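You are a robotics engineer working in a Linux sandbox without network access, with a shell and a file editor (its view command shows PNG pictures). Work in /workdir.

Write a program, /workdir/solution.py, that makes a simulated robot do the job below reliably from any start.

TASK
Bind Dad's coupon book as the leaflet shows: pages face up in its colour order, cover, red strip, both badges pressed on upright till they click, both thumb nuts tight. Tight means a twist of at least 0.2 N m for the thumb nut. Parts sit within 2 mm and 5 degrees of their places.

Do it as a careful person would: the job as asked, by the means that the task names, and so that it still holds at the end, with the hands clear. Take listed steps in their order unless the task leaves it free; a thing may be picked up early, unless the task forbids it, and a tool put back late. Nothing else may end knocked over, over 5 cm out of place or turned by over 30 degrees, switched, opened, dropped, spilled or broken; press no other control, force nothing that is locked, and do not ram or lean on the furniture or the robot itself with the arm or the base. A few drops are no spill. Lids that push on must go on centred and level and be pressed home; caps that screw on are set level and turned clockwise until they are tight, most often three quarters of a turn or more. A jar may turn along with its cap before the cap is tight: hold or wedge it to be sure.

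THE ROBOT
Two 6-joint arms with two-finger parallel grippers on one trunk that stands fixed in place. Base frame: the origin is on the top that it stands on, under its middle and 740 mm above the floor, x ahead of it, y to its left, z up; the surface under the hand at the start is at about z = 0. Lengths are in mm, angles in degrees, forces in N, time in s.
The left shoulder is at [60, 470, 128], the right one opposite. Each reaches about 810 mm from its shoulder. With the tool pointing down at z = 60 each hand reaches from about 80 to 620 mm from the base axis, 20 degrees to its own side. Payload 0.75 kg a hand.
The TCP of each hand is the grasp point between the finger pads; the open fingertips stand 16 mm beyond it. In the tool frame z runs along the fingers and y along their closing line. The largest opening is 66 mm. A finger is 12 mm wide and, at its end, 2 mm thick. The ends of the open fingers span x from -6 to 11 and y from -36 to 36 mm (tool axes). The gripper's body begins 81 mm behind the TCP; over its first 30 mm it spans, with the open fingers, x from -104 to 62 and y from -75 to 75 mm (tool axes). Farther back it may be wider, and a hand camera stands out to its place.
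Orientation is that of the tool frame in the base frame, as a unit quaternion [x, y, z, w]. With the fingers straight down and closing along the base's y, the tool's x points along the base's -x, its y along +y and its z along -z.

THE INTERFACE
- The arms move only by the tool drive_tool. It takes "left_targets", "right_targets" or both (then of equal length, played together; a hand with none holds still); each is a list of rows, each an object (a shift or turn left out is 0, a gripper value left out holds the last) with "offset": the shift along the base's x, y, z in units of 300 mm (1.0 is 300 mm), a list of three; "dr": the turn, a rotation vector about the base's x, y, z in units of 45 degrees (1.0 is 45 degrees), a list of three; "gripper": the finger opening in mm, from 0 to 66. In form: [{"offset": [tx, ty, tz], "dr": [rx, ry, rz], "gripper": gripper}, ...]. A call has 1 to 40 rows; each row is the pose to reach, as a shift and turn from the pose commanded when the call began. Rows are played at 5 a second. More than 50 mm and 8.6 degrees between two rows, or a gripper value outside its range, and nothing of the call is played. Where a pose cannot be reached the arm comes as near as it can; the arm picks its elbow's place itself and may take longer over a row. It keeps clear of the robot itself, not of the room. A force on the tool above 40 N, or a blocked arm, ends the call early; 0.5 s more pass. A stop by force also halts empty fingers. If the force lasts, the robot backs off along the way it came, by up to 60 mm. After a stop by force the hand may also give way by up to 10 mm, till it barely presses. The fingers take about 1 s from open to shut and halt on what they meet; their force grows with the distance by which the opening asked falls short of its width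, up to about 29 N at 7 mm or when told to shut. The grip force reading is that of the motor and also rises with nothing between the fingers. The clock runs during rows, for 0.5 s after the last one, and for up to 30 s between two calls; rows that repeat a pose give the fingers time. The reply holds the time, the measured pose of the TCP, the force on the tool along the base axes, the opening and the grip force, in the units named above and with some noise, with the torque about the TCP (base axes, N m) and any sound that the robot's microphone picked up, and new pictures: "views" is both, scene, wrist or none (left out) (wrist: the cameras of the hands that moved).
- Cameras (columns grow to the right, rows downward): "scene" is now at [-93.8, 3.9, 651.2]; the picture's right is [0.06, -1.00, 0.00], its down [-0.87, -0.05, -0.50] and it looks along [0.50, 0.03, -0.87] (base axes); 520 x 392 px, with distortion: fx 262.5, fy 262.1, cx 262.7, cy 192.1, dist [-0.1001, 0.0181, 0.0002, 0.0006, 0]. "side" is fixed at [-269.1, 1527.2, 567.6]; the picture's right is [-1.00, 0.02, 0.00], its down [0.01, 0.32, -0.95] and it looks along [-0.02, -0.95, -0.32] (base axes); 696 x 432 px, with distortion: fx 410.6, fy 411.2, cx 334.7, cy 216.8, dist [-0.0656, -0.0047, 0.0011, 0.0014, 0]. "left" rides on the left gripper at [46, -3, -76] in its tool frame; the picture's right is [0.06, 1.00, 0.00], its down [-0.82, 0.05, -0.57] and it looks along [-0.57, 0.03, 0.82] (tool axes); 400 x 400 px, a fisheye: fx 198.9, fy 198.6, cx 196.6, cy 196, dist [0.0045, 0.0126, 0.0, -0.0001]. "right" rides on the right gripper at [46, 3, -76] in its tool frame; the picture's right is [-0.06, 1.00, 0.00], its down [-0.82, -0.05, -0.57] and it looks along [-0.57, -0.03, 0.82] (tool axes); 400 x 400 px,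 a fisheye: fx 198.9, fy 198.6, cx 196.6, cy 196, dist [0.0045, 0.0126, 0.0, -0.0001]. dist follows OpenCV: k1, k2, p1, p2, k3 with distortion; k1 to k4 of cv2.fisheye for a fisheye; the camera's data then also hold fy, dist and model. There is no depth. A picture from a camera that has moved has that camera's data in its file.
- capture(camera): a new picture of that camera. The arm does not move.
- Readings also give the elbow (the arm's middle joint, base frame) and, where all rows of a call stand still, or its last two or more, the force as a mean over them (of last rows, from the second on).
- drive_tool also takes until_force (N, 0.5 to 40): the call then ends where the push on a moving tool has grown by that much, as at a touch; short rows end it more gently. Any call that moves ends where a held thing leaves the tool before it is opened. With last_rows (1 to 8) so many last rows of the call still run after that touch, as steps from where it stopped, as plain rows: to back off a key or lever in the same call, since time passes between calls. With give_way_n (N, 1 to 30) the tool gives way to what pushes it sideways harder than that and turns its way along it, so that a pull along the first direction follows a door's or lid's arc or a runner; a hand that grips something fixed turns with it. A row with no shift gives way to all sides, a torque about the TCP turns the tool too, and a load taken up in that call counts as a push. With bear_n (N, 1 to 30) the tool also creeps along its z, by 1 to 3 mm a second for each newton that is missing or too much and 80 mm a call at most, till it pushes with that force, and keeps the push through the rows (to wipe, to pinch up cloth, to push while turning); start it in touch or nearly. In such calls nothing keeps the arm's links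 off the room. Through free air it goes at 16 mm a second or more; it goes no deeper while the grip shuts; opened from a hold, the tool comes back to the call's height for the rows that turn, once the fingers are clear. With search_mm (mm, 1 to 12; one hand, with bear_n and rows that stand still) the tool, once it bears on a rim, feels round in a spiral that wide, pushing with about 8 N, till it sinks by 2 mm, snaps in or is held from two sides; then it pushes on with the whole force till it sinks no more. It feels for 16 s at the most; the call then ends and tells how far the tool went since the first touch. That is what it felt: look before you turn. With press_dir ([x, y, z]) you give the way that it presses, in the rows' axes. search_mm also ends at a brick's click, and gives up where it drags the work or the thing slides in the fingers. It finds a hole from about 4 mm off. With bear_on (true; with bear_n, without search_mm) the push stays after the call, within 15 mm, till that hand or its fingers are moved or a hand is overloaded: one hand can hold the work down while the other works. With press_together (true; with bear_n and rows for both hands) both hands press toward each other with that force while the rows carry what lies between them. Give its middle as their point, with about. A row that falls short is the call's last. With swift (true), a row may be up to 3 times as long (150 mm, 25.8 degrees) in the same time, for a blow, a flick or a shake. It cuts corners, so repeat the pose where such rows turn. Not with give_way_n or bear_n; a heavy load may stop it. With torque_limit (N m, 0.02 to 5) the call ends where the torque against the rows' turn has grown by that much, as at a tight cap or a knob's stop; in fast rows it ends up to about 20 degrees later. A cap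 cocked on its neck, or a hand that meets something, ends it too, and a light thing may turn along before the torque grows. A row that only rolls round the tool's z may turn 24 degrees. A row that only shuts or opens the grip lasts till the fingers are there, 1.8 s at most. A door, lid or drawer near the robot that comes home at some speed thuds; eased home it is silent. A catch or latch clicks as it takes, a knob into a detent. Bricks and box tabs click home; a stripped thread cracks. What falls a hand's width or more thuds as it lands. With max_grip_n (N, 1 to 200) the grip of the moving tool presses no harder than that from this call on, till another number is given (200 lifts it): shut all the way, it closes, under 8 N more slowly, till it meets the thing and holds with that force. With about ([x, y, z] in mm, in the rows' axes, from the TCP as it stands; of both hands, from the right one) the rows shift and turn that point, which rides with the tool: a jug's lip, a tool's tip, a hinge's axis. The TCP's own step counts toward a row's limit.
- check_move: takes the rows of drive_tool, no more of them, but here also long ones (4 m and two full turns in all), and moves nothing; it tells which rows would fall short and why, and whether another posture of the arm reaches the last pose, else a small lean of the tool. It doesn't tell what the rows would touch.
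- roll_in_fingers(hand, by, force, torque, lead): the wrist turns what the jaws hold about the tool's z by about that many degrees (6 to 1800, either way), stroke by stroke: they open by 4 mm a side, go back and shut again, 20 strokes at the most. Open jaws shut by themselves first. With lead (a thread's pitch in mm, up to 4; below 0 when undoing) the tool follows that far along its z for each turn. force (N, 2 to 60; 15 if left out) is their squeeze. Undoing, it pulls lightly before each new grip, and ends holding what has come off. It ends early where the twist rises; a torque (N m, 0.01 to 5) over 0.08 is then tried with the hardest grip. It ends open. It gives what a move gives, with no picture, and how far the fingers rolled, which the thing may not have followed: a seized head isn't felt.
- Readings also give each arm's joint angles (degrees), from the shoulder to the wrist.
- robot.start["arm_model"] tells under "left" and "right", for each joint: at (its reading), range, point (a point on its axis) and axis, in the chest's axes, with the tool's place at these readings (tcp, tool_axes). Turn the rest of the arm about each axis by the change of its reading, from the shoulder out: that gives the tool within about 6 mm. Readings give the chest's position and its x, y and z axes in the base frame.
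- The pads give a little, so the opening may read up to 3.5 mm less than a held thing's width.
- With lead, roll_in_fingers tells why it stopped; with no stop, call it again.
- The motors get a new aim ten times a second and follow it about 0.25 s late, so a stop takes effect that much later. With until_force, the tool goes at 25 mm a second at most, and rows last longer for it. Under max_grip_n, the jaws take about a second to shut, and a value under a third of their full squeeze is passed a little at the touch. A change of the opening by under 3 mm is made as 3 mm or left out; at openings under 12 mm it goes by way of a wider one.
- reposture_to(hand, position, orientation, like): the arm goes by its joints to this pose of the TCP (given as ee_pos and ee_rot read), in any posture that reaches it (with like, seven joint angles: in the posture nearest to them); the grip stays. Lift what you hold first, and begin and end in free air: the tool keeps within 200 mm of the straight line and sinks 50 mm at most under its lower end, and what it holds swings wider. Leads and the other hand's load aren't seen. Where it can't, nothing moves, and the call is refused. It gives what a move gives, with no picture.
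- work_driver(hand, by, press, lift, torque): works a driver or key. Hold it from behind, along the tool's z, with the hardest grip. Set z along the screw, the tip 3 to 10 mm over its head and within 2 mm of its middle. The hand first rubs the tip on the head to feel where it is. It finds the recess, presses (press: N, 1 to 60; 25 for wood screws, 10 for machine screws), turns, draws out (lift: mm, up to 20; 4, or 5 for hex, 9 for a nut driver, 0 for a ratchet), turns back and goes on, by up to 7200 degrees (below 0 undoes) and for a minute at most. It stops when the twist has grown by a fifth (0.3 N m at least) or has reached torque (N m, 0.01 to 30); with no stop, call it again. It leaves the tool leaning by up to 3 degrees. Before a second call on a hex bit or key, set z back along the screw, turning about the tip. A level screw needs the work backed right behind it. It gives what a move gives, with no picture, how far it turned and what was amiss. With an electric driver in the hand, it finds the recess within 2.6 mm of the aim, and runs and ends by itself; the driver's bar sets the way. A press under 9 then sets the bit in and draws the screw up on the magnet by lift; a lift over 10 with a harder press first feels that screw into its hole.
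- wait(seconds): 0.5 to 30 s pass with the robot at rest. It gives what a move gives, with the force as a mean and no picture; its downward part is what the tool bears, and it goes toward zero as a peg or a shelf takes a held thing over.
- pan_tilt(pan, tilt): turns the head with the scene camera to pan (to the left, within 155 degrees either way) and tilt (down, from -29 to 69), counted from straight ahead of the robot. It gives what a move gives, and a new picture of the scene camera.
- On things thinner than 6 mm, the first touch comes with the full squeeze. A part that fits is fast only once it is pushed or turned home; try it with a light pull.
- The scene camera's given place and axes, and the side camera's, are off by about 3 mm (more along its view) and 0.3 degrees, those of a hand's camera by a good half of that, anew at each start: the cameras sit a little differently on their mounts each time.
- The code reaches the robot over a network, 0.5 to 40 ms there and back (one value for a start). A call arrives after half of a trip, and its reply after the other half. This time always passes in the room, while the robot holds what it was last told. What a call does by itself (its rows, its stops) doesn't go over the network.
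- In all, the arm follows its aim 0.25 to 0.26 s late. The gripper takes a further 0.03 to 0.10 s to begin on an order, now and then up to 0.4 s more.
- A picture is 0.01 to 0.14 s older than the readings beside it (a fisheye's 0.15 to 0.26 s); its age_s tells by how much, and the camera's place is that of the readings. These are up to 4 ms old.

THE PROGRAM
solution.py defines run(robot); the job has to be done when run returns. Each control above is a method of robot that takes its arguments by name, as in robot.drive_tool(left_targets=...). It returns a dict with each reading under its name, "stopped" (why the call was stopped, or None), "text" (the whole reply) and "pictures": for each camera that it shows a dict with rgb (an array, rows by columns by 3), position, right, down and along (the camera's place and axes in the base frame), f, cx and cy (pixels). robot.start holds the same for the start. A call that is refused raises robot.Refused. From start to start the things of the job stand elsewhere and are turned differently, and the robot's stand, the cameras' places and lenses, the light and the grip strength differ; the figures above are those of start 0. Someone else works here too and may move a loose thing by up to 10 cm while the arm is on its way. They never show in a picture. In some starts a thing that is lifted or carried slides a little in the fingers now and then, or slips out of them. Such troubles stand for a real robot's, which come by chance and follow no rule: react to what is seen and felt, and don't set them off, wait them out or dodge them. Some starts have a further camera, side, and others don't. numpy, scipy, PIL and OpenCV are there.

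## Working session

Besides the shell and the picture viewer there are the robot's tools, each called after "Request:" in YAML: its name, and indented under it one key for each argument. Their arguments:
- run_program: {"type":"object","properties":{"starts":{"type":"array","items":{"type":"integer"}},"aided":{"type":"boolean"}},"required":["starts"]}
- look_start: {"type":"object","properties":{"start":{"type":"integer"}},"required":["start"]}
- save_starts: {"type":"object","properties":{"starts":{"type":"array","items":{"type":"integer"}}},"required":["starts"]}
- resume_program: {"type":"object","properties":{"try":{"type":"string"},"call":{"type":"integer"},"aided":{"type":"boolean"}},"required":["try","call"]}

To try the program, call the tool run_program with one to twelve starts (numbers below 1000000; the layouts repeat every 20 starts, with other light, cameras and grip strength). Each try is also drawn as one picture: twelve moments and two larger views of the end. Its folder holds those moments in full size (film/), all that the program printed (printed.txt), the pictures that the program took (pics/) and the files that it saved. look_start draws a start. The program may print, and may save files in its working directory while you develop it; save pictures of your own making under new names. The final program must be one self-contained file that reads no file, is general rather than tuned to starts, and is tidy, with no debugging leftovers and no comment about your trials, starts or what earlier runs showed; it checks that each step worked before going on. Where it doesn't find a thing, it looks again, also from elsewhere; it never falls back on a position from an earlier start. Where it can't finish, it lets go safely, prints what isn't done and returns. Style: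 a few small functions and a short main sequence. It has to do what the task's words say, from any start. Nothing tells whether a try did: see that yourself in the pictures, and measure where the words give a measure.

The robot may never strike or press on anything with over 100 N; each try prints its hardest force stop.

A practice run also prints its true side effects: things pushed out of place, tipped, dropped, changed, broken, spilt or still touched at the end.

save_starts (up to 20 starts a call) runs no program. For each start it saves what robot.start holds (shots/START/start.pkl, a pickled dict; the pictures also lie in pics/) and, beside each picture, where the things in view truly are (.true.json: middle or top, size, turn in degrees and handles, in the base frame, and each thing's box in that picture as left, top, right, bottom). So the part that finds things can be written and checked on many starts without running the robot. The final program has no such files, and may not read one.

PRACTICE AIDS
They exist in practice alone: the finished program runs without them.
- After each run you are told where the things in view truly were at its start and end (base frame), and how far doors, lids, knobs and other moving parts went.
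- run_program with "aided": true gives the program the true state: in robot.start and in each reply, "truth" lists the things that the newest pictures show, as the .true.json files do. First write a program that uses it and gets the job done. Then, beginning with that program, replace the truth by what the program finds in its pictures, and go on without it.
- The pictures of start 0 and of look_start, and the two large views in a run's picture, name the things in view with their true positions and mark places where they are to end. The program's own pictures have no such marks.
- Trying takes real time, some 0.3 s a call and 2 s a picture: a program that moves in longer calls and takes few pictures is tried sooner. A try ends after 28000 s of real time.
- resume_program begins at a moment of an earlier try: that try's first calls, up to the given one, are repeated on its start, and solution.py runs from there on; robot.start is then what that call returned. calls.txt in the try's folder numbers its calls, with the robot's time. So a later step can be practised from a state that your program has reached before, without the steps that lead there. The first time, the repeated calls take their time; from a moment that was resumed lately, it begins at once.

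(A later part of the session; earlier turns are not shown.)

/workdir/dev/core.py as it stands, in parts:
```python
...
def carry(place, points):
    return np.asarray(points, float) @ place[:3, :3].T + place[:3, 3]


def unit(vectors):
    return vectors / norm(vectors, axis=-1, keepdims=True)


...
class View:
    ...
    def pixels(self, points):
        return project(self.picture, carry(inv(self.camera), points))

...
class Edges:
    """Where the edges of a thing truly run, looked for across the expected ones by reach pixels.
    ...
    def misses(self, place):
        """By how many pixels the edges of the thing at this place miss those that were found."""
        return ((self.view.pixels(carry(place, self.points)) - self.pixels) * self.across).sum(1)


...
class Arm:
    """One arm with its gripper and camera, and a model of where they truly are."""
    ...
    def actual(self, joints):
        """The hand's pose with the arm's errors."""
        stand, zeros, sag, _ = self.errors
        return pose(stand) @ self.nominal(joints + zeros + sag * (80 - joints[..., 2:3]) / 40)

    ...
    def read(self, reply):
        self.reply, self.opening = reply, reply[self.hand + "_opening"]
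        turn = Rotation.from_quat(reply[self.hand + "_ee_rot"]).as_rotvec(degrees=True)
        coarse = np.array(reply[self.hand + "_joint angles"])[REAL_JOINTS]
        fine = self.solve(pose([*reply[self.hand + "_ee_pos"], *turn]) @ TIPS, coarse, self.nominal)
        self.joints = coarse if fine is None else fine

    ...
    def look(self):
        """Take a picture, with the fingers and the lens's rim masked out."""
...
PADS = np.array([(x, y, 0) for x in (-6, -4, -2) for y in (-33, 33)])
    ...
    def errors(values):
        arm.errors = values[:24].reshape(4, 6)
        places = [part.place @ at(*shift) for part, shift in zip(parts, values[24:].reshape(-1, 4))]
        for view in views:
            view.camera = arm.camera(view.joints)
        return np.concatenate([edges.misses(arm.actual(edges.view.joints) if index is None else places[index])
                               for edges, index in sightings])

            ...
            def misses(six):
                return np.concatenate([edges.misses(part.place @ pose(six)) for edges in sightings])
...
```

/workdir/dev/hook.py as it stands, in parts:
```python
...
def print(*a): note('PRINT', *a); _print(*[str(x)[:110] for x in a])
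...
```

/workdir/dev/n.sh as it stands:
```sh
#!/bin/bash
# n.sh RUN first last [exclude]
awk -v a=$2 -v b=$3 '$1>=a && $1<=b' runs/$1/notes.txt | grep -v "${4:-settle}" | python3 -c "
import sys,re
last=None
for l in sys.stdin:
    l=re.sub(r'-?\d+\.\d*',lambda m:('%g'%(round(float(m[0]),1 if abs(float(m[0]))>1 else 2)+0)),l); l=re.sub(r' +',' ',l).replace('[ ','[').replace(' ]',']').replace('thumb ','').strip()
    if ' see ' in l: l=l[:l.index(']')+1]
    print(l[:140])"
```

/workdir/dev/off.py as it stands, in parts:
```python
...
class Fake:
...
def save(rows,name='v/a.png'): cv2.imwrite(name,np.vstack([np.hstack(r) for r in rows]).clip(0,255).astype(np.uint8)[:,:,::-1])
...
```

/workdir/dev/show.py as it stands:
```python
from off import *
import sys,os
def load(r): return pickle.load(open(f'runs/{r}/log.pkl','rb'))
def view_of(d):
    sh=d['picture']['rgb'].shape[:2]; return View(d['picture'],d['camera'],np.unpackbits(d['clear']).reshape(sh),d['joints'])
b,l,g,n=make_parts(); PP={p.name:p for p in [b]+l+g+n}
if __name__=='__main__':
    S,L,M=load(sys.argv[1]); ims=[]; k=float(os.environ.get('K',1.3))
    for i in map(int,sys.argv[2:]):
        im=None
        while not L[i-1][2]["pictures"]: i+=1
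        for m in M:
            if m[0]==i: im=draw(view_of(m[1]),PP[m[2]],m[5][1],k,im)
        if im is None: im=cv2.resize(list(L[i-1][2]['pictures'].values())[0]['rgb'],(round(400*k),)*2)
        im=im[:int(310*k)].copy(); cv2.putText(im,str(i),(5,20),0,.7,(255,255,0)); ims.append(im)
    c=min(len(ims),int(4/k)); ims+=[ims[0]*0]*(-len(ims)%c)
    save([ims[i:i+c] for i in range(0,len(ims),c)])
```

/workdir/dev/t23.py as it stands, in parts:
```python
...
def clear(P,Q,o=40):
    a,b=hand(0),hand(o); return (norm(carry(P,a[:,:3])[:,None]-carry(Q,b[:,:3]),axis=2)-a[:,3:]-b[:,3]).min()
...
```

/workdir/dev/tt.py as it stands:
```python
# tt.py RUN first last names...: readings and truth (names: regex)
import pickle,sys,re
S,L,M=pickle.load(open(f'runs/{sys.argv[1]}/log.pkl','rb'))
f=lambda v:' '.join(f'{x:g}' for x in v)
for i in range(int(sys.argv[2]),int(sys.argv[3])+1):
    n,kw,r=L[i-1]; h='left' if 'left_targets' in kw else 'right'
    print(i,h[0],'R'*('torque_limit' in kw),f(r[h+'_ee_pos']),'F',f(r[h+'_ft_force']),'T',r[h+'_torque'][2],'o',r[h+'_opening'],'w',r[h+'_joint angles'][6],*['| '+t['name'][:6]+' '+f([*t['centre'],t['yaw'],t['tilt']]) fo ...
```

View /workdir/v/a.png

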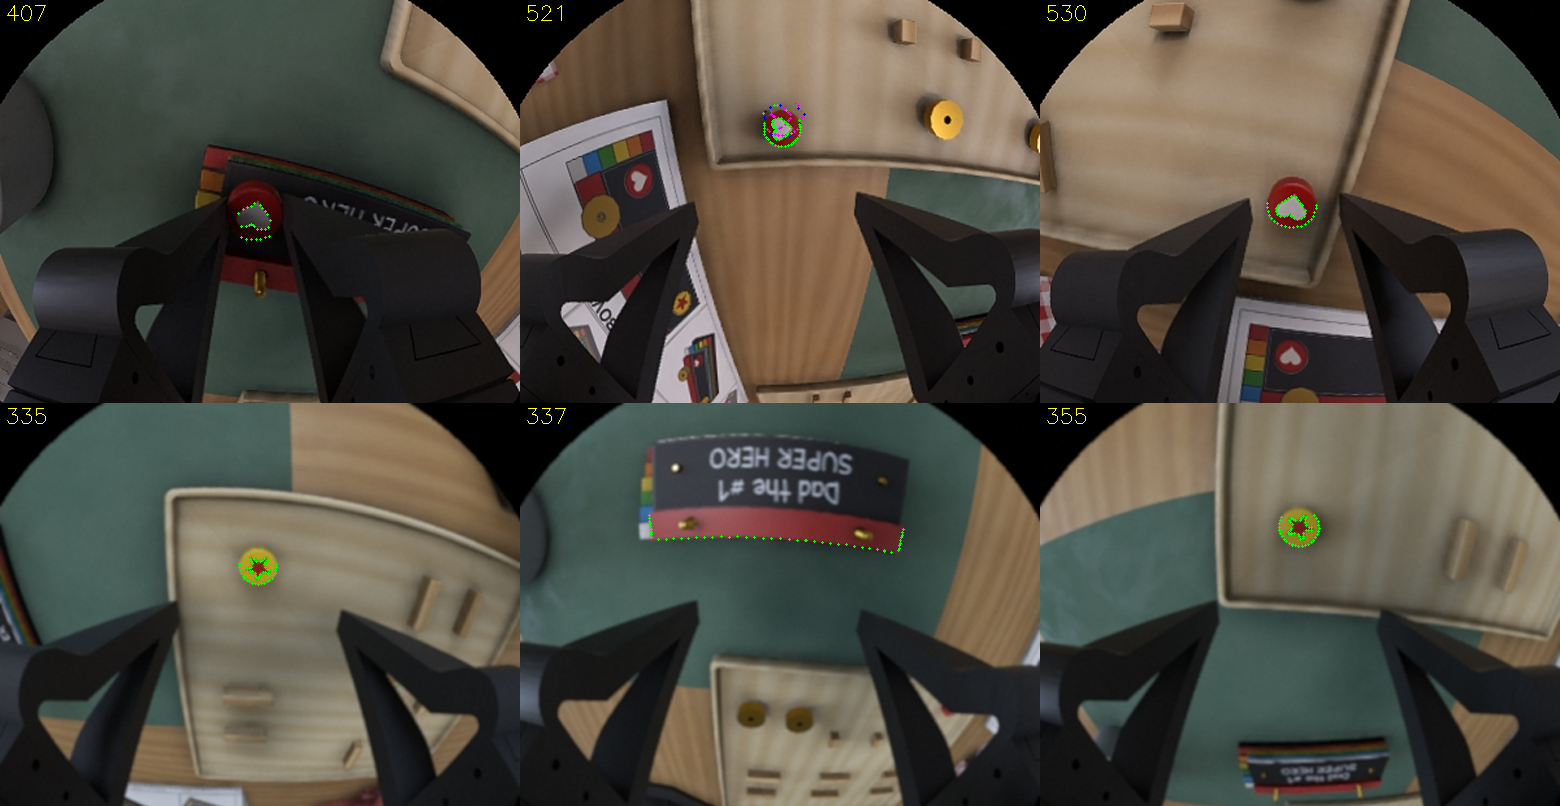

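```bash
cd /workdir && cat > dev/t29.py <<'EOF'
import sys,glob,re,numpy as np
vec=lambda l:np.array(l[l.index('[')+1:l.index(']')].split(),float)
for f in sorted(glob.glob(f'runs/{sys.argv[1]}_start*/notes.txt')):
    N=open(f).read().split('\n'); o=f[14:16]; seen=set(); hand=None
    for i,l in enumerate(N):
        if ' cal ' in l: o+=f" {l.split()[2][0]}{vec(l+(N[i+1] if ']' not in l else ''))[18:21].round(1)}"
        if '=====' in l: hand=l.split()[-2][0]
        if 'gripped' in l and ('nut' in l or 'badge' in l or 'board' in l) and l.split()[2] not in seen:
            seen.add(l.split()[2]); j=i-1
            while 'sink' not in N[j]: j-=1
            s=N[j].split()[2:]
            o+=f" |{hand} {l.split()[2][:2]} {vec(l)[2]:.1f}"+(f" B({s[0]},{s[1]},{s[2]})" if 'bear' in N[i-1] else '')
    print(o)
EOF
python3 dev/t29.py 029; dev/n.sh 029_start37 365 397 "settle\|see\|facing" | cut -c1-110; python3 dev/tt.py 029_start37 345 349
```

```text
20 l[-1.5  0.1 -0.6] r[-0.7  0.1  0.2] |l ba 5.8 |l st 4.7 |r he 4.7 |r fi 4.9 |r se 5.2
22 l[-0.1  0.9 -0.8] r[ 0.9 -0.2  0.5] |r ba 7.6 |l st 6.2 |r he 6.3 |r fi 6.1 |r se 5.8
24 l[-1.4  0.5  0.6] r[-0.5  0.8  0.2] |l ba 5.3 |l st 5.8 |r he 5.7 |r fi 7.2 |r se 4.8
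25 l[-1.9  1.   1.3] r[ 0.5  0.5 -0.8] |r ba 4.5 |l st 6.3 |r he 2.9 B(1.99,5.55,16.1)
29 l[-1.9 -0.4 -0.7] r[ 0.7 -0.5 -0.7] |l ba 5.5 |l st 5.2 |r he 5.6 |r fi 5.5 |r se 6.7
33 l[-0.9  0.4  0.7] r[2.9 0.8 0.4] |r ba 5.0 |l st 5.0 |r he 5.0 |r fi 5.0 |r se 4.5
34 l[-0.2  0.3  1.3] r[-0.3 -0.4 -1.1] |l ba 6.6 |l st 5.1 |r he 5.3 |r fi 6.3 |r se 6.9
35 l[ 0.7 -0.6 -0.1] r[ 0.8 -0.4 -1.3] |r ba 4.8 |l st 4.6 |r he 5.7 |r fi 6.2 |r se 4.6
36 l[-2.7  0.4  0.2] r[0.9 1.1 1.4] |l ba 4.9 |l st 4.8 |r he 3.5 B(1.66,5.31,14.7) |r fi 5.3 |r se 6.6
37 l[-3.  -0.2 -2. ] r[ 0.4 -1.1 -2.2] |l ba 5.0 |l st -8.8 B(1.51,6.26,25.1) |r he 5.0 |r fi 5.4 |r se 5.3
38 l[-2.2  2.   2.5] r[ 1.  -0.1 -0.1] |r ba 5.8 |l st 5.0 |r he 5.7 |r fi 5.8 |r se 4.7
39 l[-0.7  1.3  1.2] r[-0.7  2.1  3.8] |l ba 6.7 |l st 6.5 |r he 4.8 |r fi 5.2 |r se 5.9
367 sink 14.5 0.31 5.6
368 sink 1.6 1.3 10.5
369 sink 1.6 2.9 14.9
370 sink 1.6 4.5 23.2
371 sink 1.6 6.1 30.7
372 bear 3 [-0.2, 0, -5] [238.1 212.9 29.3]
373 gripped star badge 0 [-13.3 22.7 -13.7 4.7 3.4 -14.4]
373 PRINT star badge: the fingers missed the star badge
375 ===== star badge left 825
379 measured star badge 1 [224.3 226.6 15] -12.9 [-0.02 0]
383 measured strip 0.99 [234.1 -16.3 34.7] 179.9 [0.37 -0.56]
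383 SEATED? star badge [-63.8 211 -23.6 0 0 77.2]
389 sink 14.5 0.07 1.8
391 gripped star badge 20.6 [-0.15 0.28 4.6 -0.21 0 -14.9]
392 held star badge 1 [0.52 0.28 4.5 -0.21 0.01 -14.6]
395 held star badge 0.97 [0.52 0.35 4.4 -0.21 0.02 -14.8]
395 base 0.94 [0.09 0.62 -0.28 -0.04 0.03 -0.32]
345 l  223.6 238.5 37.1 F 0.7 -2.3 4.2 T -0.01 o 36.0 w 58.6
346 l  224.3 239.5 23.7 F -1 2.5 6.3 T 0.0 o 36.0 w 58.9
347 l  224.3 239.5 23.6 F -1.3 2.8 10.3 T -0.05 o 36.0 w 58.9
348 l  224.3 239.4 23.6 F -2.2 4.7 18.3 T -0.11 o 36.0 w 58.9
349 l  224.3 239.4 23.5 F -3.8 5.7 25.1 T -0.07 o 36.0 w 58.9
```

```bash
cd /workdir && cat > dev/t30.py <<'EOF'
from show import *
def arms_of(run):
    S,L,M=load(run); C=pickle.load(open(f'runs/{run}/check.pkl','rb'))[0]; out={}
    for h,d in zip(('left','right'),C['arms']):
        A=Arm(Fake(S),h); A.errors=np.array(d['errors']); A.mount=np.array(d['mount']); A.views=[]
        for n,k,r in L[:C['call']]:
            if h in r['pictures']: A.robot.next=r; A.views.append(A.look())
        out[h[0]]=A
    return out
if __name__=='__main__':
    rows=[]
    for s,h in (('37','l'),('39','r'),('22','l')):
        A=arms_of('029_start'+s)[h]; row=[]
        for v in A.views[0],A.views[3]:
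            k=4; im=cv2.resize(v.picture['rgb'],None,fx=k,fy=k,interpolation=cv2.INTER_CUBIC); P=A.actual(v.joints)
            for uv in v.pixels(carry(P,np.vstack([PADS,[(x,y,z) for x,z in ((-11,0),(6,0),(0,0)) for y in (-33,33)]]))): cv2.circle(im,tuple(((uv+.5)*k).astype(int)),2,(0,255,0),-1)
            row.append(im[130*k:210*k,105*k:295*k])
        rows.append(row)
        print(s,h,A.errors[3],[Edges(v,A.actual(v.joints),PADS,unit(PADS*(0,-1,0)),'black',12).misses(A.actual(v.joints)).round(1) for v in A.views[:4]])
    save(rows)
EOF
PYTHONPATH=$PYTHONPATH:dev python3 dev/t30.py
```

```text
37 l [-2.97 -0.18 -2.03 -0.19  0.17  0.14] [array([], dtype=float64), array([], dtype=float64), array([], dtype=float64), array([], dtype=float64)]
39 r [-0.73  2.13  3.82 -0.35  0.11  0.08] [array([], dtype=float64), array([], dtype=float64), array([], dtype=float64), array([], dtype=float64)]
22 l [-0.13  0.89 -0.81 -0.2  -0.12 -0.08] [array([], dtype=float64), array([], dtype=float64), array([], dtype=float64), array([], dtype=float64)]
```

View /workdir/v/a.png

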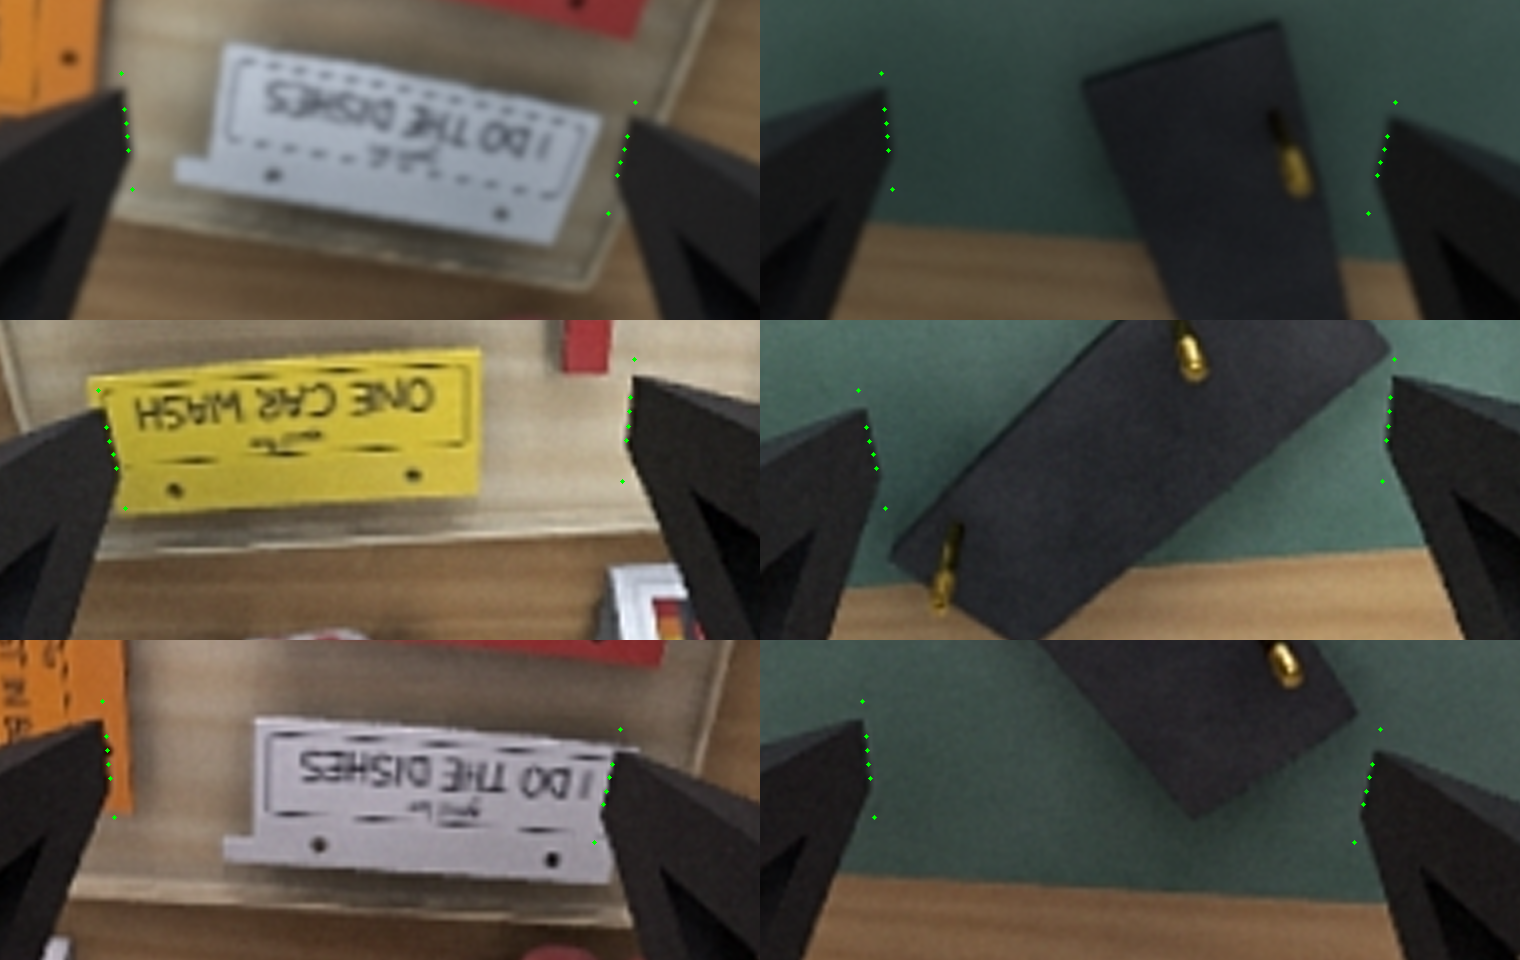

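```bash
cd /workdir && PYTHONPATH=$PYTHONPATH:dev python3 - <<'EOF'
from t30 import *
import glob
S,L,M=load('029_start37')
print(np.array(S['arm_model']['left']['range']).tolist())
for c in (345,346,349,367,368,371,389,390,391): r=L[c-1][2]; print(c,r['left_joint angles'],r['left_ee_pos'],r['left_ft_force'],r['left_torque'],[t['centre'] for t in r['truth'] if 'star' in t['name']])
o=[]
for d in sorted(glob.glob('runs/02[89]_start*')):
    for h,A in arms_of(d[5:]).items():
        m=[]
        for v in A.views:
            v.clear[:]=1; m.append(Edges(v,A.actual(v.joints),PADS,unit(PADS*(0,-1,0)),'black',12).misses(A.actual(v.joints)))
        m=np.median(m,0); o.append((m[0::2].mean()+m[1::2].mean(),(m[0::2].mean()-m[1::2].mean())/2))
print(np.array(o).T.round(1))
EOF
PYTHONPATH=$PYTHONPATH:dev python3 dev/show.py 029_start37 342 364 392
```

```text
[[-175.0, 175.0], [-104.0, 70.0], [0.0, 0.0], [2.0, 178.0], [-175.0, 175.0], [-105.0, 126.0], [-175.0, 175.0]]
345 [53.2, -1.0, 0.0, 130.8, 2.9, 50.6, 58.6] [223.6, 238.5, 37.1] [0.7, -2.3, 4.2] [0.23, 0.16, -0.01] [[223.0, 238.0, 11.0]]
346 [53.2, 0.8, 0.0, 132.0, 2.6, 47.5, 58.9] [224.3, 239.5, 23.7] [-1.0, 2.5, 6.3] [-0.07, 0.06, 0.0] [[223.0, 238.0, 11.0]]
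349 [53.2, 0.8, 0.0, 132.0, 2.6, 47.4, 58.9] [224.3, 239.4, 23.5] [-3.8, 5.7, 25.1] [0.53, 0.37, -0.07] [[223.0, 238.0, 10.0]]
367 [53.3, -0.3, 0.0, 130.1, 3.0, 50.5, 56.4] [224.9, 234.7, 36.7] [0.5, -1.6, 5.6] [0.17, 0.23, 0.04] [[225.0, 234.0, 11.0]]
368 [53.4, 1.5, 0.0, 131.1, 3.1, 47.7, 56.3] [225.3, 234.7, 23.6] [-0.8, -0.9, 10.5] [0.41, 0.17, -0.06] [[225.0, 234.0, 11.0]]
371 [53.4, 1.5, 0.0, 131.1, 3.1, 47.5, 56.3] [225.4, 234.2, 23.6] [-2.7, 2.7, 30.7] [0.99, 0.37, -0.06] [[225.0, 234.0, 11.0]]
389 [54.2, 0.7, 0.0, 128.4, 2.5, 51.4, 53.9] [226.7, 227.4, 38.2] [-0.7, -0.2, 1.8] [-0.12, -0.1, 0.02] [[227.0, 228.0, 11.0]]
390 [54.2, 2.6, 0.0, 129.3, 2.5, 48.8, 53.8] [227.0, 227.5, 25.0] [2.1, -2.2, 5.2] [0.25, 0.12, -0.06] [[227.0, 228.0, 11.0]]
391 [54.2, 2.7, 0.0, 129.3, 2.5, 48.8, 53.8] [226.8, 227.7, 24.3] [-0.2, -0.2, 4.3] [0.03, 0.0, -0.01] [[227.0, 228.0, 11.0]]
[[-2.4  2.2 -2.3  2.6 -1.4  1.6  4.6 -1.9 -1.6 -3.  -1.  -4.3 -1.2 -1.2 -1.   0.2 -0.   0.6 -2.7  1.1  0.3  0.6  1.9  0.7 -1.4  1.  -0.   0.3 -1.2 -1.9 -0.4 -3.4 -0.8 -2.   2.8  0.2  2.1  0.8 -1.9
  -3.2  1.3 -2.1 -0.9 -2.5  0.6 -0.5  0.2 -0.9]
 [ 0.  -0.6 -0.1 -0.4 -0.  -0.7 -0.1 -0.5 -0.9 -0.4  0.  -0.5 -0.4 -0.2 -0.4 -0.8 -0.2 -0.6 -0.  -0.5  0.2 -0.8 -0.4 -0.5  0.  -0.5  0.1 -0.3 -0.9 -0.7 -0.2 -1.2 -0.2 -0.5 -0.2 -0.2 -0.5 -0.4 -0.4
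  -1.  -0.1 -0.3 -0.  -0.5 -0.3 -1.   0.2 -0.3]]
```

View /workdir/v/a.png

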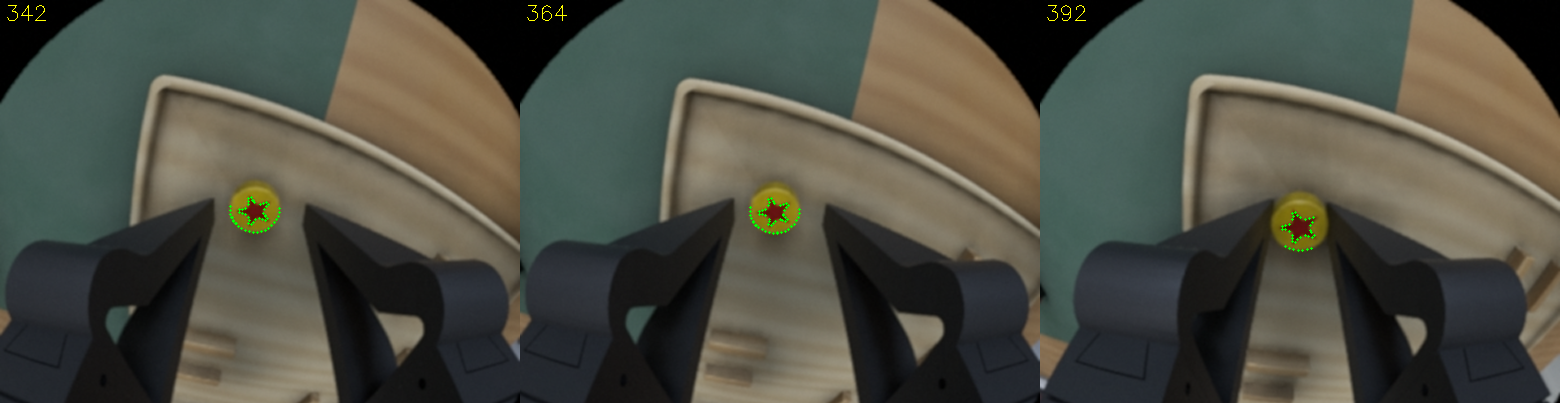

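```bash
cd /workdir && cat > dev/lifts.py <<'EOF'
import sys,glob,re,numpy as np
np.set_printoptions(precision=1,suppress=True,linewidth=200)
vec=lambda l,k=0:np.array(re.findall(r'\[([^\]]*)\]',l)[k].replace(',',' ').split(),float)
ok={}
for f in sorted(glob.glob(f'runs/{sys.argv[1]}_start*/notes.txt')):
    for seg in open(f).read().split('CHECKPOINT')[2:10]:
        o='';n=0;b=0
        for l in seg.split('\n'):
            if '=====' in l: hand=l.split()[-2][0]; name=l.split()[2]
            if ' measured ' in l: z=vec(l)[2]
            if 'LIFT' in l: v=float(l.split('[')[0].split()[-1]); o+=f' L{v:.1f}{vec(l)[2:5]}'; n+=1
            if 'bear 11' in l: o+=f' (top {z:.1f} tip {vec(l,1)[2]:.1f})'
        if n>1: print(f.split('/')[1],hand,name,o)
        elif n: ok.setdefault(name if name in('strip','cover') else 'page',[]).append(v)
for k,v in ok.items(): print(k,len(v),np.mean(v).round(2),np.std(v).round(2),min(v),max(v))
EOF
python3 dev/lifts.py 029; grep -h steadied runs/029*/notes.txt | cut -c15-42 | tr -s ' ' | tr '\n' ';'
```

```text
029_start22 r cover  L6.9[ 3.6 -9.2  0. ] (top 32.6 tip 30.1) L-0.7[-0.7  0.   0. ]
029_start29 r strip  L4.3[4.3 0.  0. ] (top 38.6 tip 36.0) L-0.2[-0.2  0.   0. ]
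029_start33 l red  L19.8[ 12.2 -22.4   0.2] (top 23.3 tip 20.9) L0.5[0.5 0.  0. ]
029_start33 r cover  L7.0[ 3.4 -9.2 -0.7] (top 32.5 tip 36.0) L-0.8[-0.8  0.   0. ]
029_start33 r strip  L5.0[5. 0. 0.] (top 38.2 tip 37.9) L0.4[0.4 0.  0. ]
 [ -1.05 -2.97 3.14 ; [ 1.84 -0.78 3.29 18.0; [ 0.9 -3.4 3.4 ; [ -0.42 -1.79 2.27 ; [ 2.81 -1.81 3.3 6.8; [ 0.43 -2.22 3.4 ; [ 1.31 -3.54 2.21 ; [ 3.43 -2.35 2.88 17.9; [ 4.93 -2.95 3.33 21.5;d [ 4.43 -2.78 3.78 20.;d [ 3.46 -6.89 2.04 ; [ -0.59 -1.3 2.1 ; [ 1.68 -3.09 2.69 ; [ 1.08 -3.41 2.59 ; [ 1.03 -2.64 3. ; [ 0.72 -4.41 2.85 29.8; [ 2.66 -3.88 3.47 27.0; [ 1.15 -6.21 2.46 ; [ 0.71 -0.48 -0.9 ; [ -0.97 -1.53 -0.56 ; [ 0.69 -2.27 -0.08 ; [ 0.98 -3.25 -0.03 ; [ 1.63 -2.98 0.26 ; [ -1.76 -1.17 -0.71 ; [ 0.08 -1.09 -0.43 ; [ 0.92 -0.81 0.36 30.1; [ 1.02 -1.42 0.61 27.9; [ -0.81 -1.81 -0.86 ; [ -2.54 -1.94 2.93 ; [ -0.96 -1.73 2.85 ; [ 2.78 -3.55 3.19 -; [ -1.26 -1.27 1.74 ; [ -2.48 -1.54 2.07 ; [ 2.86 -1.74 2.23 17.5; [ 3.29 -2.62 1.7 19.2; [ 3.08 -2.22 1.76 19.1; [ 3.01 -5.6 2.27 ; [ -0.38 -1.87 1.97 ; [ 0.36 -0.93 2.12 23.2; [ -0.83 -3.17 1.9 ; [ -1.67 -1.12 1.47 ; [ 1.82 -1.98 2.49 21.1; [ 1.33 -3.05 2.67 27.9; [ 3.25 -0.5 1.67 37.0; [ 2.72 -4.07 1.77 36.3; [ 3.39 -2.55 1.91 36. ; [ -10.36 -15.36 -7.63 ; [ -0.66 -0.95 0.89 ; [ 0.88 -5.34 0.29 ; [ 1.98 -4.44 1.53 ; [ 1.95 -3.09 1.8 ; [ 2.11 -2.58 2.09 27.4; [ 3.12 -3.26 1.85 27.1; [ 3.38 -6.22 1.49 ;Traceback (most recent call last):
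  File "/workdir/dev/lifts.py", line 10, in <module>
    if ' measured ' in l: z=vec(l)[2]
                            ~~~^^^
  File "/workdir/dev/lifts.py", line 3, in <lambda>
    vec=lambda l,k=0:np.array(re.findall(r'\[([^\]]*)\]',l)[k].replace(',',' ').split(),float)
                              ~~~~~~~~~~~~~~~~~~~~~~~~~~~~~^^^
IndexError: list index out of range
```

```bash
cd /workdir && sed -i "s/if ' measured ' in l: /if ' measured ' in l and '[' in l: /" dev/lifts.py; python3 dev/lifts.py 029 | tail -n +6; cat > dev/rolls.sh <<'EOF'
for d in runs/$1_start*; do echo "== ${d#*start}"; grep "rolled\|STOPPED\|twisted\|RETW\|CHECKPOINT 12" $d/notes.txt | python3 -c "
import sys,re
o=''
for l in sys.stdin:
    if 'rolled' in l:
        n=re.findall(r'-?[\d.]+',l); o+=f' {float(n[6]):.0f}/{float(n[7])*100:.0f}' if not o.endswith('S') else f'@{float(n[8]):.0f}'
    elif 'STOPPED' in l: o+=' S' if 'torque' in l else ' !'
    elif 'RETW' in l: o+=' RE'
    elif 'CHECK' in l: o+='\n'
    else: o+=' TW['+' '.join(f'{float(x)*100:.0f}' for x in re.findall(r'-?\d\.\d+(?:e-\d+)?',l))+']'
print(o)"; done
EOF
bash dev/rolls.sh 029
```

```text
029_start36 l white  L9.7[ 6.2 -0.2  4.3] (top 32.5 tip 32.3) L-0.2[-0.2  0.   0. ]
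029_start38 r cover  L7.0[  2.8 -10.9  -0.5] (top 33.1 tip 30.4) L-1.3[-1.3  0.   0. ]
029_start39 r strip  L4.3[4.3 0.  0. ] (top 37.7 tip 38.6) L-0.1[-0.1  0.   0. ]
page 70 0.06 0.35 -0.52 1.25
cover 9 -0.71 0.78 -1.7 1.27
strip 9 0.34 0.44 -0.2 1.32
== 20
 11/2 14/8 10/3 12/6 14/2 12/6 S@9 TW[5 19 17 18 27 25 30 34]
 10/11 13/13 10/10 12/13 12/10 10/5 S@38 TW[8 9 -3 -8 16 28 38] RE TW[27 17 7 -1 5 15 15 27 34 34]
== 22
 14/4 11/2 12/1 10/7 11/2 13/8 S@14 TW[15 19 24 23 29 30]
 12/13 13/13 14/12 9/12 10/10 9/10 S@32 TW[-4 9 25 29 37] RE !
== 24
 10/5 11/1 12/8 11/1 11/8 10/8 S@18 TW[-14 -7 11 19 18 28 34]
 12/8 11/7 11/9 10/6 S@-149 TW[5 -9 2 -3 1 2 5 -2 2 8 3 -6 6 -4 -6 5] S@40 TW[2 -0 -3 4 -1 4 2 3 5 1 7 4 3 3 4 5] 14/12 S@-79 TW[1 -1 0 2 0 1 1 4 14 9 11 18 19 23 26 28] RE TW[18 14 8 -8 -4 18 20 32 31]
== 25
 !
== 29
 12/8 11/4 10/4 S@-80 TW[-8 -6 2 -4 -6 4 1 -6 -6 2 1 -2 2 -2 -8 -4] S@112 TW[-8 -2 -6 -8 -4 -8 -2 -6 -2 -4 -6 -2 -4 -2 -2 -2] 13/11 S@-153 TW[-2 2 -10 -0 1 -8 3 -3 -7 -0 -6 -6 3 -3 -2 -8] S@14 TW[13 27 29 31]
 12/7 12/11 S@146 TW[-5 -3 -7 -4 0 -2 0 4 2 -2 1 2 2 3 1 3] 13/-2 15/6 S@148 TW[13 -6 -1 4 18 30 29] RE TW[8 23 32 28]
== 33
 12/-2 11/5 9/4 S@95 TW[-2 -3 -6 -3 -3 -2 -1 -3 -4 1 -0 2 -5 -0 5 2] S@-84 TW[4 1 -1 5 3 3 6 3 1 2 1 -0 -1 2 2 -1] S@-49 TW[1 3 2 4 5 -0 1 3 6 4 2 2 4 -2 3 -1] S@120 TW[2 -2 -2 3 -2 -4 -0 2 10 33 10 11 10 11 13 11] S@-69 TW[5 4 6 7 5 13 17 18 25 24 32 41]

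== 34
 14/8 12/8 12/5 9/0 10/6 11/3 S@13 TW[4 16 18 21 21 25 28 26 21 -1 -7 13 -14 -5 -10 -10] S@-135 TW[21 33 36]
 S@117 TW[0 -1 1 -1 -5 0 -2 -4 -4 -2 4 0 0 6 1 0] 16/4 10/5 10/-1 13/1 12/5 S@-6 TW[14 20 29 22 36] RE TW[26 29 34]
== 35
 ! 14/-3 12/6 9/4 9/1 S@-5 TW[4 -4 -1 -1 -4 -3 -5 1 2 3 5 -1 5 6 4 3] S@-36 TW[9 2 5 3 6 4 7 4 4 5 5 1 1 -1 -1 -4] S@-62 S@127 S@-141 S@-137 TW[26 26 36 27 31]
 11/-1 14/7 14/-4 S@150 S@-153 S@137 11/-1 S@-96 S@-138
== 36
 ! 14/5 12/1 14/4 15/-2 S@109 TW[-3 -1 -2 -1 -1 -1 -5 -2 -2 -5 -3 -3 -3 -4 -4 -4] 16/-2 S@-36 TW[7 16 21 18 25 30 29]
 16/7 16/7 12/7 11/9 S@-14 TW[1 5 1 5 4 6 -2 5 4 3 1 2 6 5 3 3] 15/10 S@-9 TW[7 5 4 1 5 2 3 4 2 -7 -3 5 -0 3 5 1] S@-110 TW[18 24 29 23 36] RE TW[40 42]
== 37
 16/-2 12/4 15/8 16/7 14/4 13/0 S@-53 TW[27 23 32 35]
 15/5 13/6 13/6 12/3 15/10 11/7 S@17 TW[11 15 15 20 27 27 34 44] RE TW[-1 27 36 30]
== 38
 13/2 13/3 12/8 10/10 12/5 13/9 S@15 TW[-7 16 24 26 29 35]
 13/7 S@126 TW[4 -4 -2 2 1 4 -2 2 2 3 -2 -1 5 4 4 3] S@-80 TW[0 0 -3 -4 2 -1 5 0 -6 -5 -7 -5 -10 -8 -6 -9] S@59 TW[0 5 2 1 0 3 4 2 0 2 4 0 -1 5 3 -1] 14/11 12/7 S@-164 TW[-6 -5 -5 2 -1 1 -0 -3 -0 -5 -1 3 -1 -1 3 4] S@49 TW[7 16 24 25 31 31] RE TW[18 -2 -6 -2 5 8 16 4 23 31 -7 16 -14 -15 -11 -8]
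== 39
 10/5 10/4 11/7 14/4 S@107 TW[-6 -2 -2 -5 -9 -5 -4 -6 -4 -5 -6 -6 -5 -8 -7 -5] S@-83 TW[-1 -2 -1 2 -3 -4 2 -3 6 -6 -1 2 -2 0 -5 4] S@10 TW[-3 -5 -5 -7 1 -6 -6 -5 0 -5 -4 2 2 -6 1 13] S@-137 TW[9 4 -1 -9 20 23 28 32 37]
 13/2 14/5 13/4 S@115 TW[-8 6 3 3 -0 3 1 4 8 5 4 3 6 3 4 -4] 16/4 14/4 S@-59 TW[5 -6 -6 -4 -1 0 1 5 16 12 22 21 35 30] RE TW[32 35]
```

```bash
cd /workdir && for s in 029_start29 029_start38 029_start37 029_start33 028_start30 028_start21; do grep "gripped.*nut\|bear 1[16] \|rolled\|STOPPED" runs/$s/notes.txt | python3 -c "
import sys,re
o='$s '
for l in sys.stdin:
    n=[float(x) for x in re.findall(r'-?\d+\.?\d*',l)]
    if 'gripped' in l: g=(n[1],n[4]); s=''
    elif 'bear' in l: b=n[-1]
    elif 'STOP' in l: s='S'
    else: o+=f'{n[0]:.0f}:o{g[0]} {b:.0f}>{n[3]:.0f}{s}; '
print(o)"; done; python3 dev/tt.py 029_start33 905 914 nut strip | cut -c1-170; dev/n.sh 029_start33 800 915 "settle\|see\|facing\|sink\|held" | tail -28
```

```text
029_start29 487:o23.1 45>41; 499:o24.6 45>42; 512:o24.7 40>39; 525:o24.7 37>36S; 577:o24.2 39>36S; 627:o23.3 40>37; 641:o24.6 37>37S; 694:o23.1 40>38S; 775:o24.6 42>40; 788:o24.6 42>38; 801:o24.6 39>37S; 851:o24.7 39>37; 864:o24.7 43>37; 877:o24.6 41>36S; 
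029_start38 489:o24.6 44>39; 502:o24.6 41>38; 515:o24.6 42>39; 527:o24.6 42>40; 540:o24.6 40>37; 552:o24.6 41>38; 564:o24.6 39>37S; 645:o24.6 41>39; 658:o24.6 39>36S; 708:o23.1 40>35S; 758:o24.6 38>37S; 807:o24.4 39>37; 819:o24.6 40>37; 832:o24.6 36>36S; 882:o24.2 39>36S; 
029_start37 507:o23.2 44>43; 519:o24.5 45>41; 532:o24.6 43>42; 545:o24.7 42>41; 558:o23.0 41>40; 570:o24.6 42>39; 583:o24.6 40>38S; 660:o24.5 44>40; 674:o24.6 43>39; 686:o24.6 44>40; 698:o24.5 44>40; 710:o24.6 41>37; 723:o24.6 41>37; 736:o24.6 40>37S; 
029_start33 568:o24.7 41>37; 582:o24.7 39>36; 595:o24.7 38>35; 608:o23.4 37>34S; 660:o24.9 38>32S; 712:o24.7 38>34S; 764:o23.2 36>35S; 818:o23.2 35>35S; 
028_start30 469:o24.6 45>43; 481:o24.6 46>45; 493:o23.1 45>44; 505:o24.6 44>43; 518:o24.6 41>40; 531:o23.1 41>40; 545:o24.6 40>39S; 676:o24.6 46>43; 690:o24.6 45>42; 703:o24.6 45>42; 716:o24.6 44>42; 729:o24.6 42>40; 742:o24.6 42>40; 755:o24.6 41>38S; 
028_start21 463:o23.4 44>43; 477:o25.0 44>41; 490:o25.0 44>41; 502:o25.0 44>41; 517:o25.0 38>35; 530:o24.6 41>38; 543:o25.0 40>36S; 592:o23.4 39>39S; 668:o25.0 43>39; 681:o25.0 42>38; 694:o25.0 42>39; 707:o25.0 42>36; 720:o24.6 42>38; 734:o25.0 40>37; 746:o24.6 41>39S; 
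905 r  354.2 4.8 109.9 F -5.9 -11.3 -1.2 T -0.04 o 65.9 w -1.8 | spine  288 -12 31 -30 0 | thumb  326 -34 41 45 180 | thumb  215 -29 10 54 42
906 r  185.3 49.4 106.4 F -1.6 -4.8 -4.1 T -0.03 o 65.9 w -82.0 | spine  288 -12 31 -30 0 | thumb  326 -34 41 45 180 | thumb  215 -29 10 54 42
907 r  185.5 49.4 106.7 F -0.9 -5 -4.5 T -0.03 o 65.9 w -82.0 | spine  288 -12 31 -30 0 | thumb  326 -34 41 45 180 | thumb  215 -29 10 54 42
908 r  257.1 55 107.3 F -4.6 -9.1 -0.7 T -0.01 o 65.9 w 10.9 | spine  288 -12 31 -30 0 | thumb  326 -34 41 45 180 | thumb  215 -29 10 54 42
909 r  257.2 55 107.3 F -4.2 -10.2 -0.6 T 0.03 o 65.9 w 10.9 | spine  288 -12 31 -30 0 | thumb  326 -34 41 45 180 | thumb  215 -29 10 54 42
910 r  208.5 -29.6 66.6 F 0.5 2.2 2.7 T 0.0 o 65.9 w -18.7 | spine  288 -12 31 -30 0 | thumb  326 -34 41 45 180 | thumb  215 -29 10 54 42
911 r  210.3 -27.2 40.7 F -0.7 1.3 4.8 T 0.03 o 40.1 w -19.1 | spine  288 -12 31 -30 0 | thumb  326 -34 41 45 180 | thumb  215 -29 10 54 42
912 r  210.3 -27.2 40.7 F 0.5 1 5.9 T 0.07 o 40.1 w -19.1 | spine  288 -12 31 -30 0 | thumb  326 -34 41 45 180 | thumb  215 -29 10 54 42
913 r  245.8 -33.5 85.1 F -2.3 -6 0.3 T 0.01 o 65.9 w 82.0 | spine  288 -12 31 -30 0 | thumb  326 -34 41 45 180 | thumb  215 -29 10 54 42
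914 r  245.8 -33.5 85.1 F -2.7 -6.1 0.9 T -0.01 o 65.9 w 82.0 | spine  288 -12 31 -30 0 | thumb  326 -34 41 45 180 | thumb  215 -29 10 54 42
816 gripped first nut 23.2 [-0.33 0.38 7.2 2.1 0.27 51.4]
817 bear 16 [-1.2, -0.5, 15.4] [291.8 -29.8 34.8]
818 STOPPED stopped in row 9 (right hand): the torque grew by the amount asked; the commanded pose is now the measured one
818 rolled [294.4 -30.9 34.5] [-2.1, -5.5, 0.8] -0.16 -68.7
819 bear 3 [5.3, 8.3, 10.7] [294.6 -30 34.4]
825 measured heart badge 1 [215.4 34.5 38.7] -109.4 [0.03 0]
832 gripped first nut 23.2 [0.93 0.59 5.6 0.54 -0.11 4.2]
838 bear 11 [-2.3, 5, 10.9] [217.4 30.1 39.5]
838 steadied [1.6 -3 0.26 4.6 -54.6 -125.4] [73.6 11.2 124.5 -80.4 8.5 -85.9]
850 twisted [np.float64(0.05), np.float64(0.04), np.float64(0.06), np.float64(0.07), np.float64(0.05), np.float64(0.13), np.float64(0.17), n
855 CHECKPOINT 12
855 ===== second nut right 1832.7
859 measured second nut 0.98 [337.4 -157.6 20.8] -5.1 [0 -0.01]
863 measured star badge 1 [317.3 -3.5 38.4] -109.8 [0.01 0]
867 measured heart badge 1 [216 34.9 37.4] -110 [0.03 0]
867 SEATED? second nut [124.1 -159.3 -27.1 0 0 -164.3]
875 gripped second nut 23.4 [1.1 0.16 4.5 0.11 0.21 -15.2]
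888 PROBE second nut -5.9 [4.8 -1 -5.9 0.29 -0.4 -0.03]
891 bear 3 [-3.5, -4.2, 4.4] [209.6 5.3 34.5]
897 measured second nut 0.66 [208.7 -25.6 12.7] -103.5 [0 0]
897 SEATED? second nut [-5.4 -28.5 -35.1 0 0 97.5]
897 ===== second nut right 1918.6
901 measured second nut 0.75 [208.5 -25.9 12.7] -102.8 [-0.01 0.01]
905 measured star badge 1 [342.8 -7.1 38.8] -118 [0.01 -0.01]
909 measured heart badge 1 [248.4 45.8 35.3] -118.6 [0.03 0]
909 SEATED? second nut [-32.2 -39.4 -34.4 0 0 106.4]
912 PRINT second nut: the second nut has moved
912 ===== second nut right 1949.3
```

```bash
cd /workdir && dev/n.sh 029_start33 440 560 "settle\|see\|facing\|badge" | grep -A40 "===== first" | head -44; dev/n.sh 029_start33 875 893 "xx"; python3 dev/tt.py 029_start33 883 892 nut strip | cut -c1-170; grep -h "PROBE.*nut" runs/029_start*/notes.txt | awk '{printf "%s %s; ", substr($3,1,1),$6}'
```

```text
473 ===== first nut right 1034.1
477 measured first nut 0.96 [252.3 -156.9 19.6] -2.2 [0 -0.01]
485 SEATED? first nut [-29.9 -134.4 -27.9 0 0 178.2]
491 sink 14.7 0.76 5
493 gripped first nut 23.2 [-0.08 0.15 5 -0.37 0.14 -15]
494 held first nut 0.93 [2.9 0.11 5.3 -0.36 0.11 -14.5]
497 held first nut 0.97 [2.7 0.04 4.7 -0.35 0.14 -8.9]
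504 sink 9.2 0.17 4
505 sink 4.4 4.6 12.7
506 sink 2.9 7.5 14.3
507 held first nut 0.43 [2.2 -0.19 4.6 0 0 -1.1]
507 PROBE first nut -4.6 [-2.7 2.2 -4.6 0.36 -0.38 0.46]
507 sink 14.6 7.4 14.5
510 bear 3 [-1.4, -0.2, 4.8] [276.7 -19.6 35.4]
516 measured first nut 0.7 [276.5 -3.1 44.1] -102.2 [0.02 0.01]
516 SEATED? first nut [-6 19.2 -3.3 0 0 77.8]
516 ===== first nut right 1119.2
520 measured first nut 0.71 [276.8 -2.5 40.3] -106 [0.01 0.01]
528 SEATED? first nut [-7.8 23.3 -7.4 0 0 76]
533 sink 13.8 -0.21 4.4
534 sink 3.4 3.1 11.3
535 sink 3.1 6.3 11.5
536 bear 3 [-3.5, -5.6, 1.5] [276.8 0.18 38.7]
537 gripped first nut 24.3 [-0.85 0.32 1.7 0.72 -0.41 164.8]
538 held first nut 0.67 [-0.29 0.56 1.7 0.71 -0.41 164.9]
541 held first nut 0.63 [-0.46 0.32 1.6 0.7 -0.41 165.9]
548 sink 7.9 -1.1 2.2
550 held first nut 0.63 [-0.33 0.45 1.5 0 0 2.9]
550 PROBE first nut -6.3 [0.34 0 -6.3 -0.09 -0.01 2.8]
550 sink 16.2 0.24 3.7
551 sink 9.9 7.9 15.4
553 bear 3 [2.4, 4.9, 12.3] [286.9 -24.9 42.3]
559 measured first nut 0.95 [287.2 -23.3 49.1] -91.7 [0.02 -0.01]
559 SEATED? first nut [1.3 1.1 1.4 0 0 89.5]
875 gripped second nut 23.4 [1.1 0.16 4.5 0.11 0.21 -15.2]
876 held second nut 0.93 [3 0.35 4.7 0.11 0.2 -15.1]
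879 held second nut 0.93 [3 0.32 4.8 0.11 0.2 -14.1]
879 see strip 0.73 1 [256.1 -13.3 33.8 -0.03 0 159]
879 see strip 0.73 1 [256 -13.3 33.9 -0.03 0 159]
882 settle [-1.8 -0.48 0.96 -1.4 -1.7 -0.28]
883 settle [0.39 -0.81 -0.82 -0.65 -0.22 -0.1]
884 settle [-0.48 -0.56 -0.19 -0.16 -0.07 0.28]
885 settle [-0.57 0.02 -1.4 -0.22 0.17 -0.19]
885 sink 10.4 1.4 3.7
886 sink 4 5.4 6.8
887 sink 1.7 7.2 11.3
888 held second nut 0.33 [3.3 0.33 5.1 0 0 1.5]
888 PROBE second nut -5.9 [4.8 -1 -5.9 0.29 -0.4 -0.03]
888 sink 13.3 7 11.7
891 bear 3 [-3.5, -4.2, 4.4] [209.6 5.3 34.5]
883 r  219.8 4.8 74.5 F 0.5 1.7 4 T 0.01 o 23.4 w -86.0 | spine  263 -17 31 -22 0 | thumb  304 -33 41 54 180 | thumb  222 0 57 52 1
884 r  220.6 4.7 73.8 F -1.4 -2.4 1.5 T -0.06 o 23.4 w -85.5 | spine  263 -17 31 -22 0 | thumb  304 -33 41 54 180 | thumb  223 0 56 51 0
885 r  220.6 4.1 75 F 0.4 0.6 3.7 T -0.02 o 23.4 w -85.9 | spine  263 -17 31 -22 0 | thumb  304 -33 41 54 180 | thumb  223 -1 57 52 0
886 r  223.3 3.3 68.7 F -2.5 -8.8 6.8 T 0.01 o 23.2 w -86.1 | spine  263 -17 31 -22 0 | thumb  304 -33 41 54 180 | thumb  225 -1 53 50 15
887 r  224.7 2.8 66.4 F 0.6 -2.4 11.3 T 0.03 o 23.2 w -86.1 | spine  263 -17 31 -22 0 | thumb  304 -33 41 53 180 | thumb  226 -2 52 51 27
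888 r  224.8 3 66.3 F 1.6 -1.2 11.7 T 0.04 o 23.2 w -86.1 | spine  263 -17 31 -22 0 | thumb  304 -33 41 53 180 | thumb  226 -1 52 51 27
889 r  227.1 2.6 53.5 F 0.7 0.1 12.1 T 0.04 o 23.2 w -86.1 | spine  263 -16 31 -22 0 | thumb  304 -32 41 53 180 | thumb  229 -2 46 65 78
890 r  212.9 7.6 50.6 F -1.7 3.8 7.1 T 0.1 o 23.2 w 166.7 | spine  279 -11 31 -29 0 | thumb  318 -33 41 46 180 | thumb  217 -1 46 179 93
891 r  212.9 7.7 50.5 F -3.5 -4.2 4.4 T -0.02 o 23.2 w 167.0 | spine  279 -12 31 -29 0 | thumb  318 -33 41 46 180 | thumb  217 -1 46 178 93
892 r  212.4 7.9 50.7 F -3.8 -4 4.7 T -0.01 o 34.8 w 167.0 | spine  284 -12 31 -30 0 | thumb  323 -33 41 46 180 | thumb  215 -29 10 54 42
f -8.11; s -7.0; f -7.11; s -7.18; f -6.42; s -5.91; f -7.89; s -7.02; f -4.63; f -6.28; s -5.88; f -6.27; s -7.61; f -7.26; s -6.62; f -6.26; s -6.63; f -6.73; s -5.48; f -7.93; s -7.24; f -5.99; s -5.72; 
```

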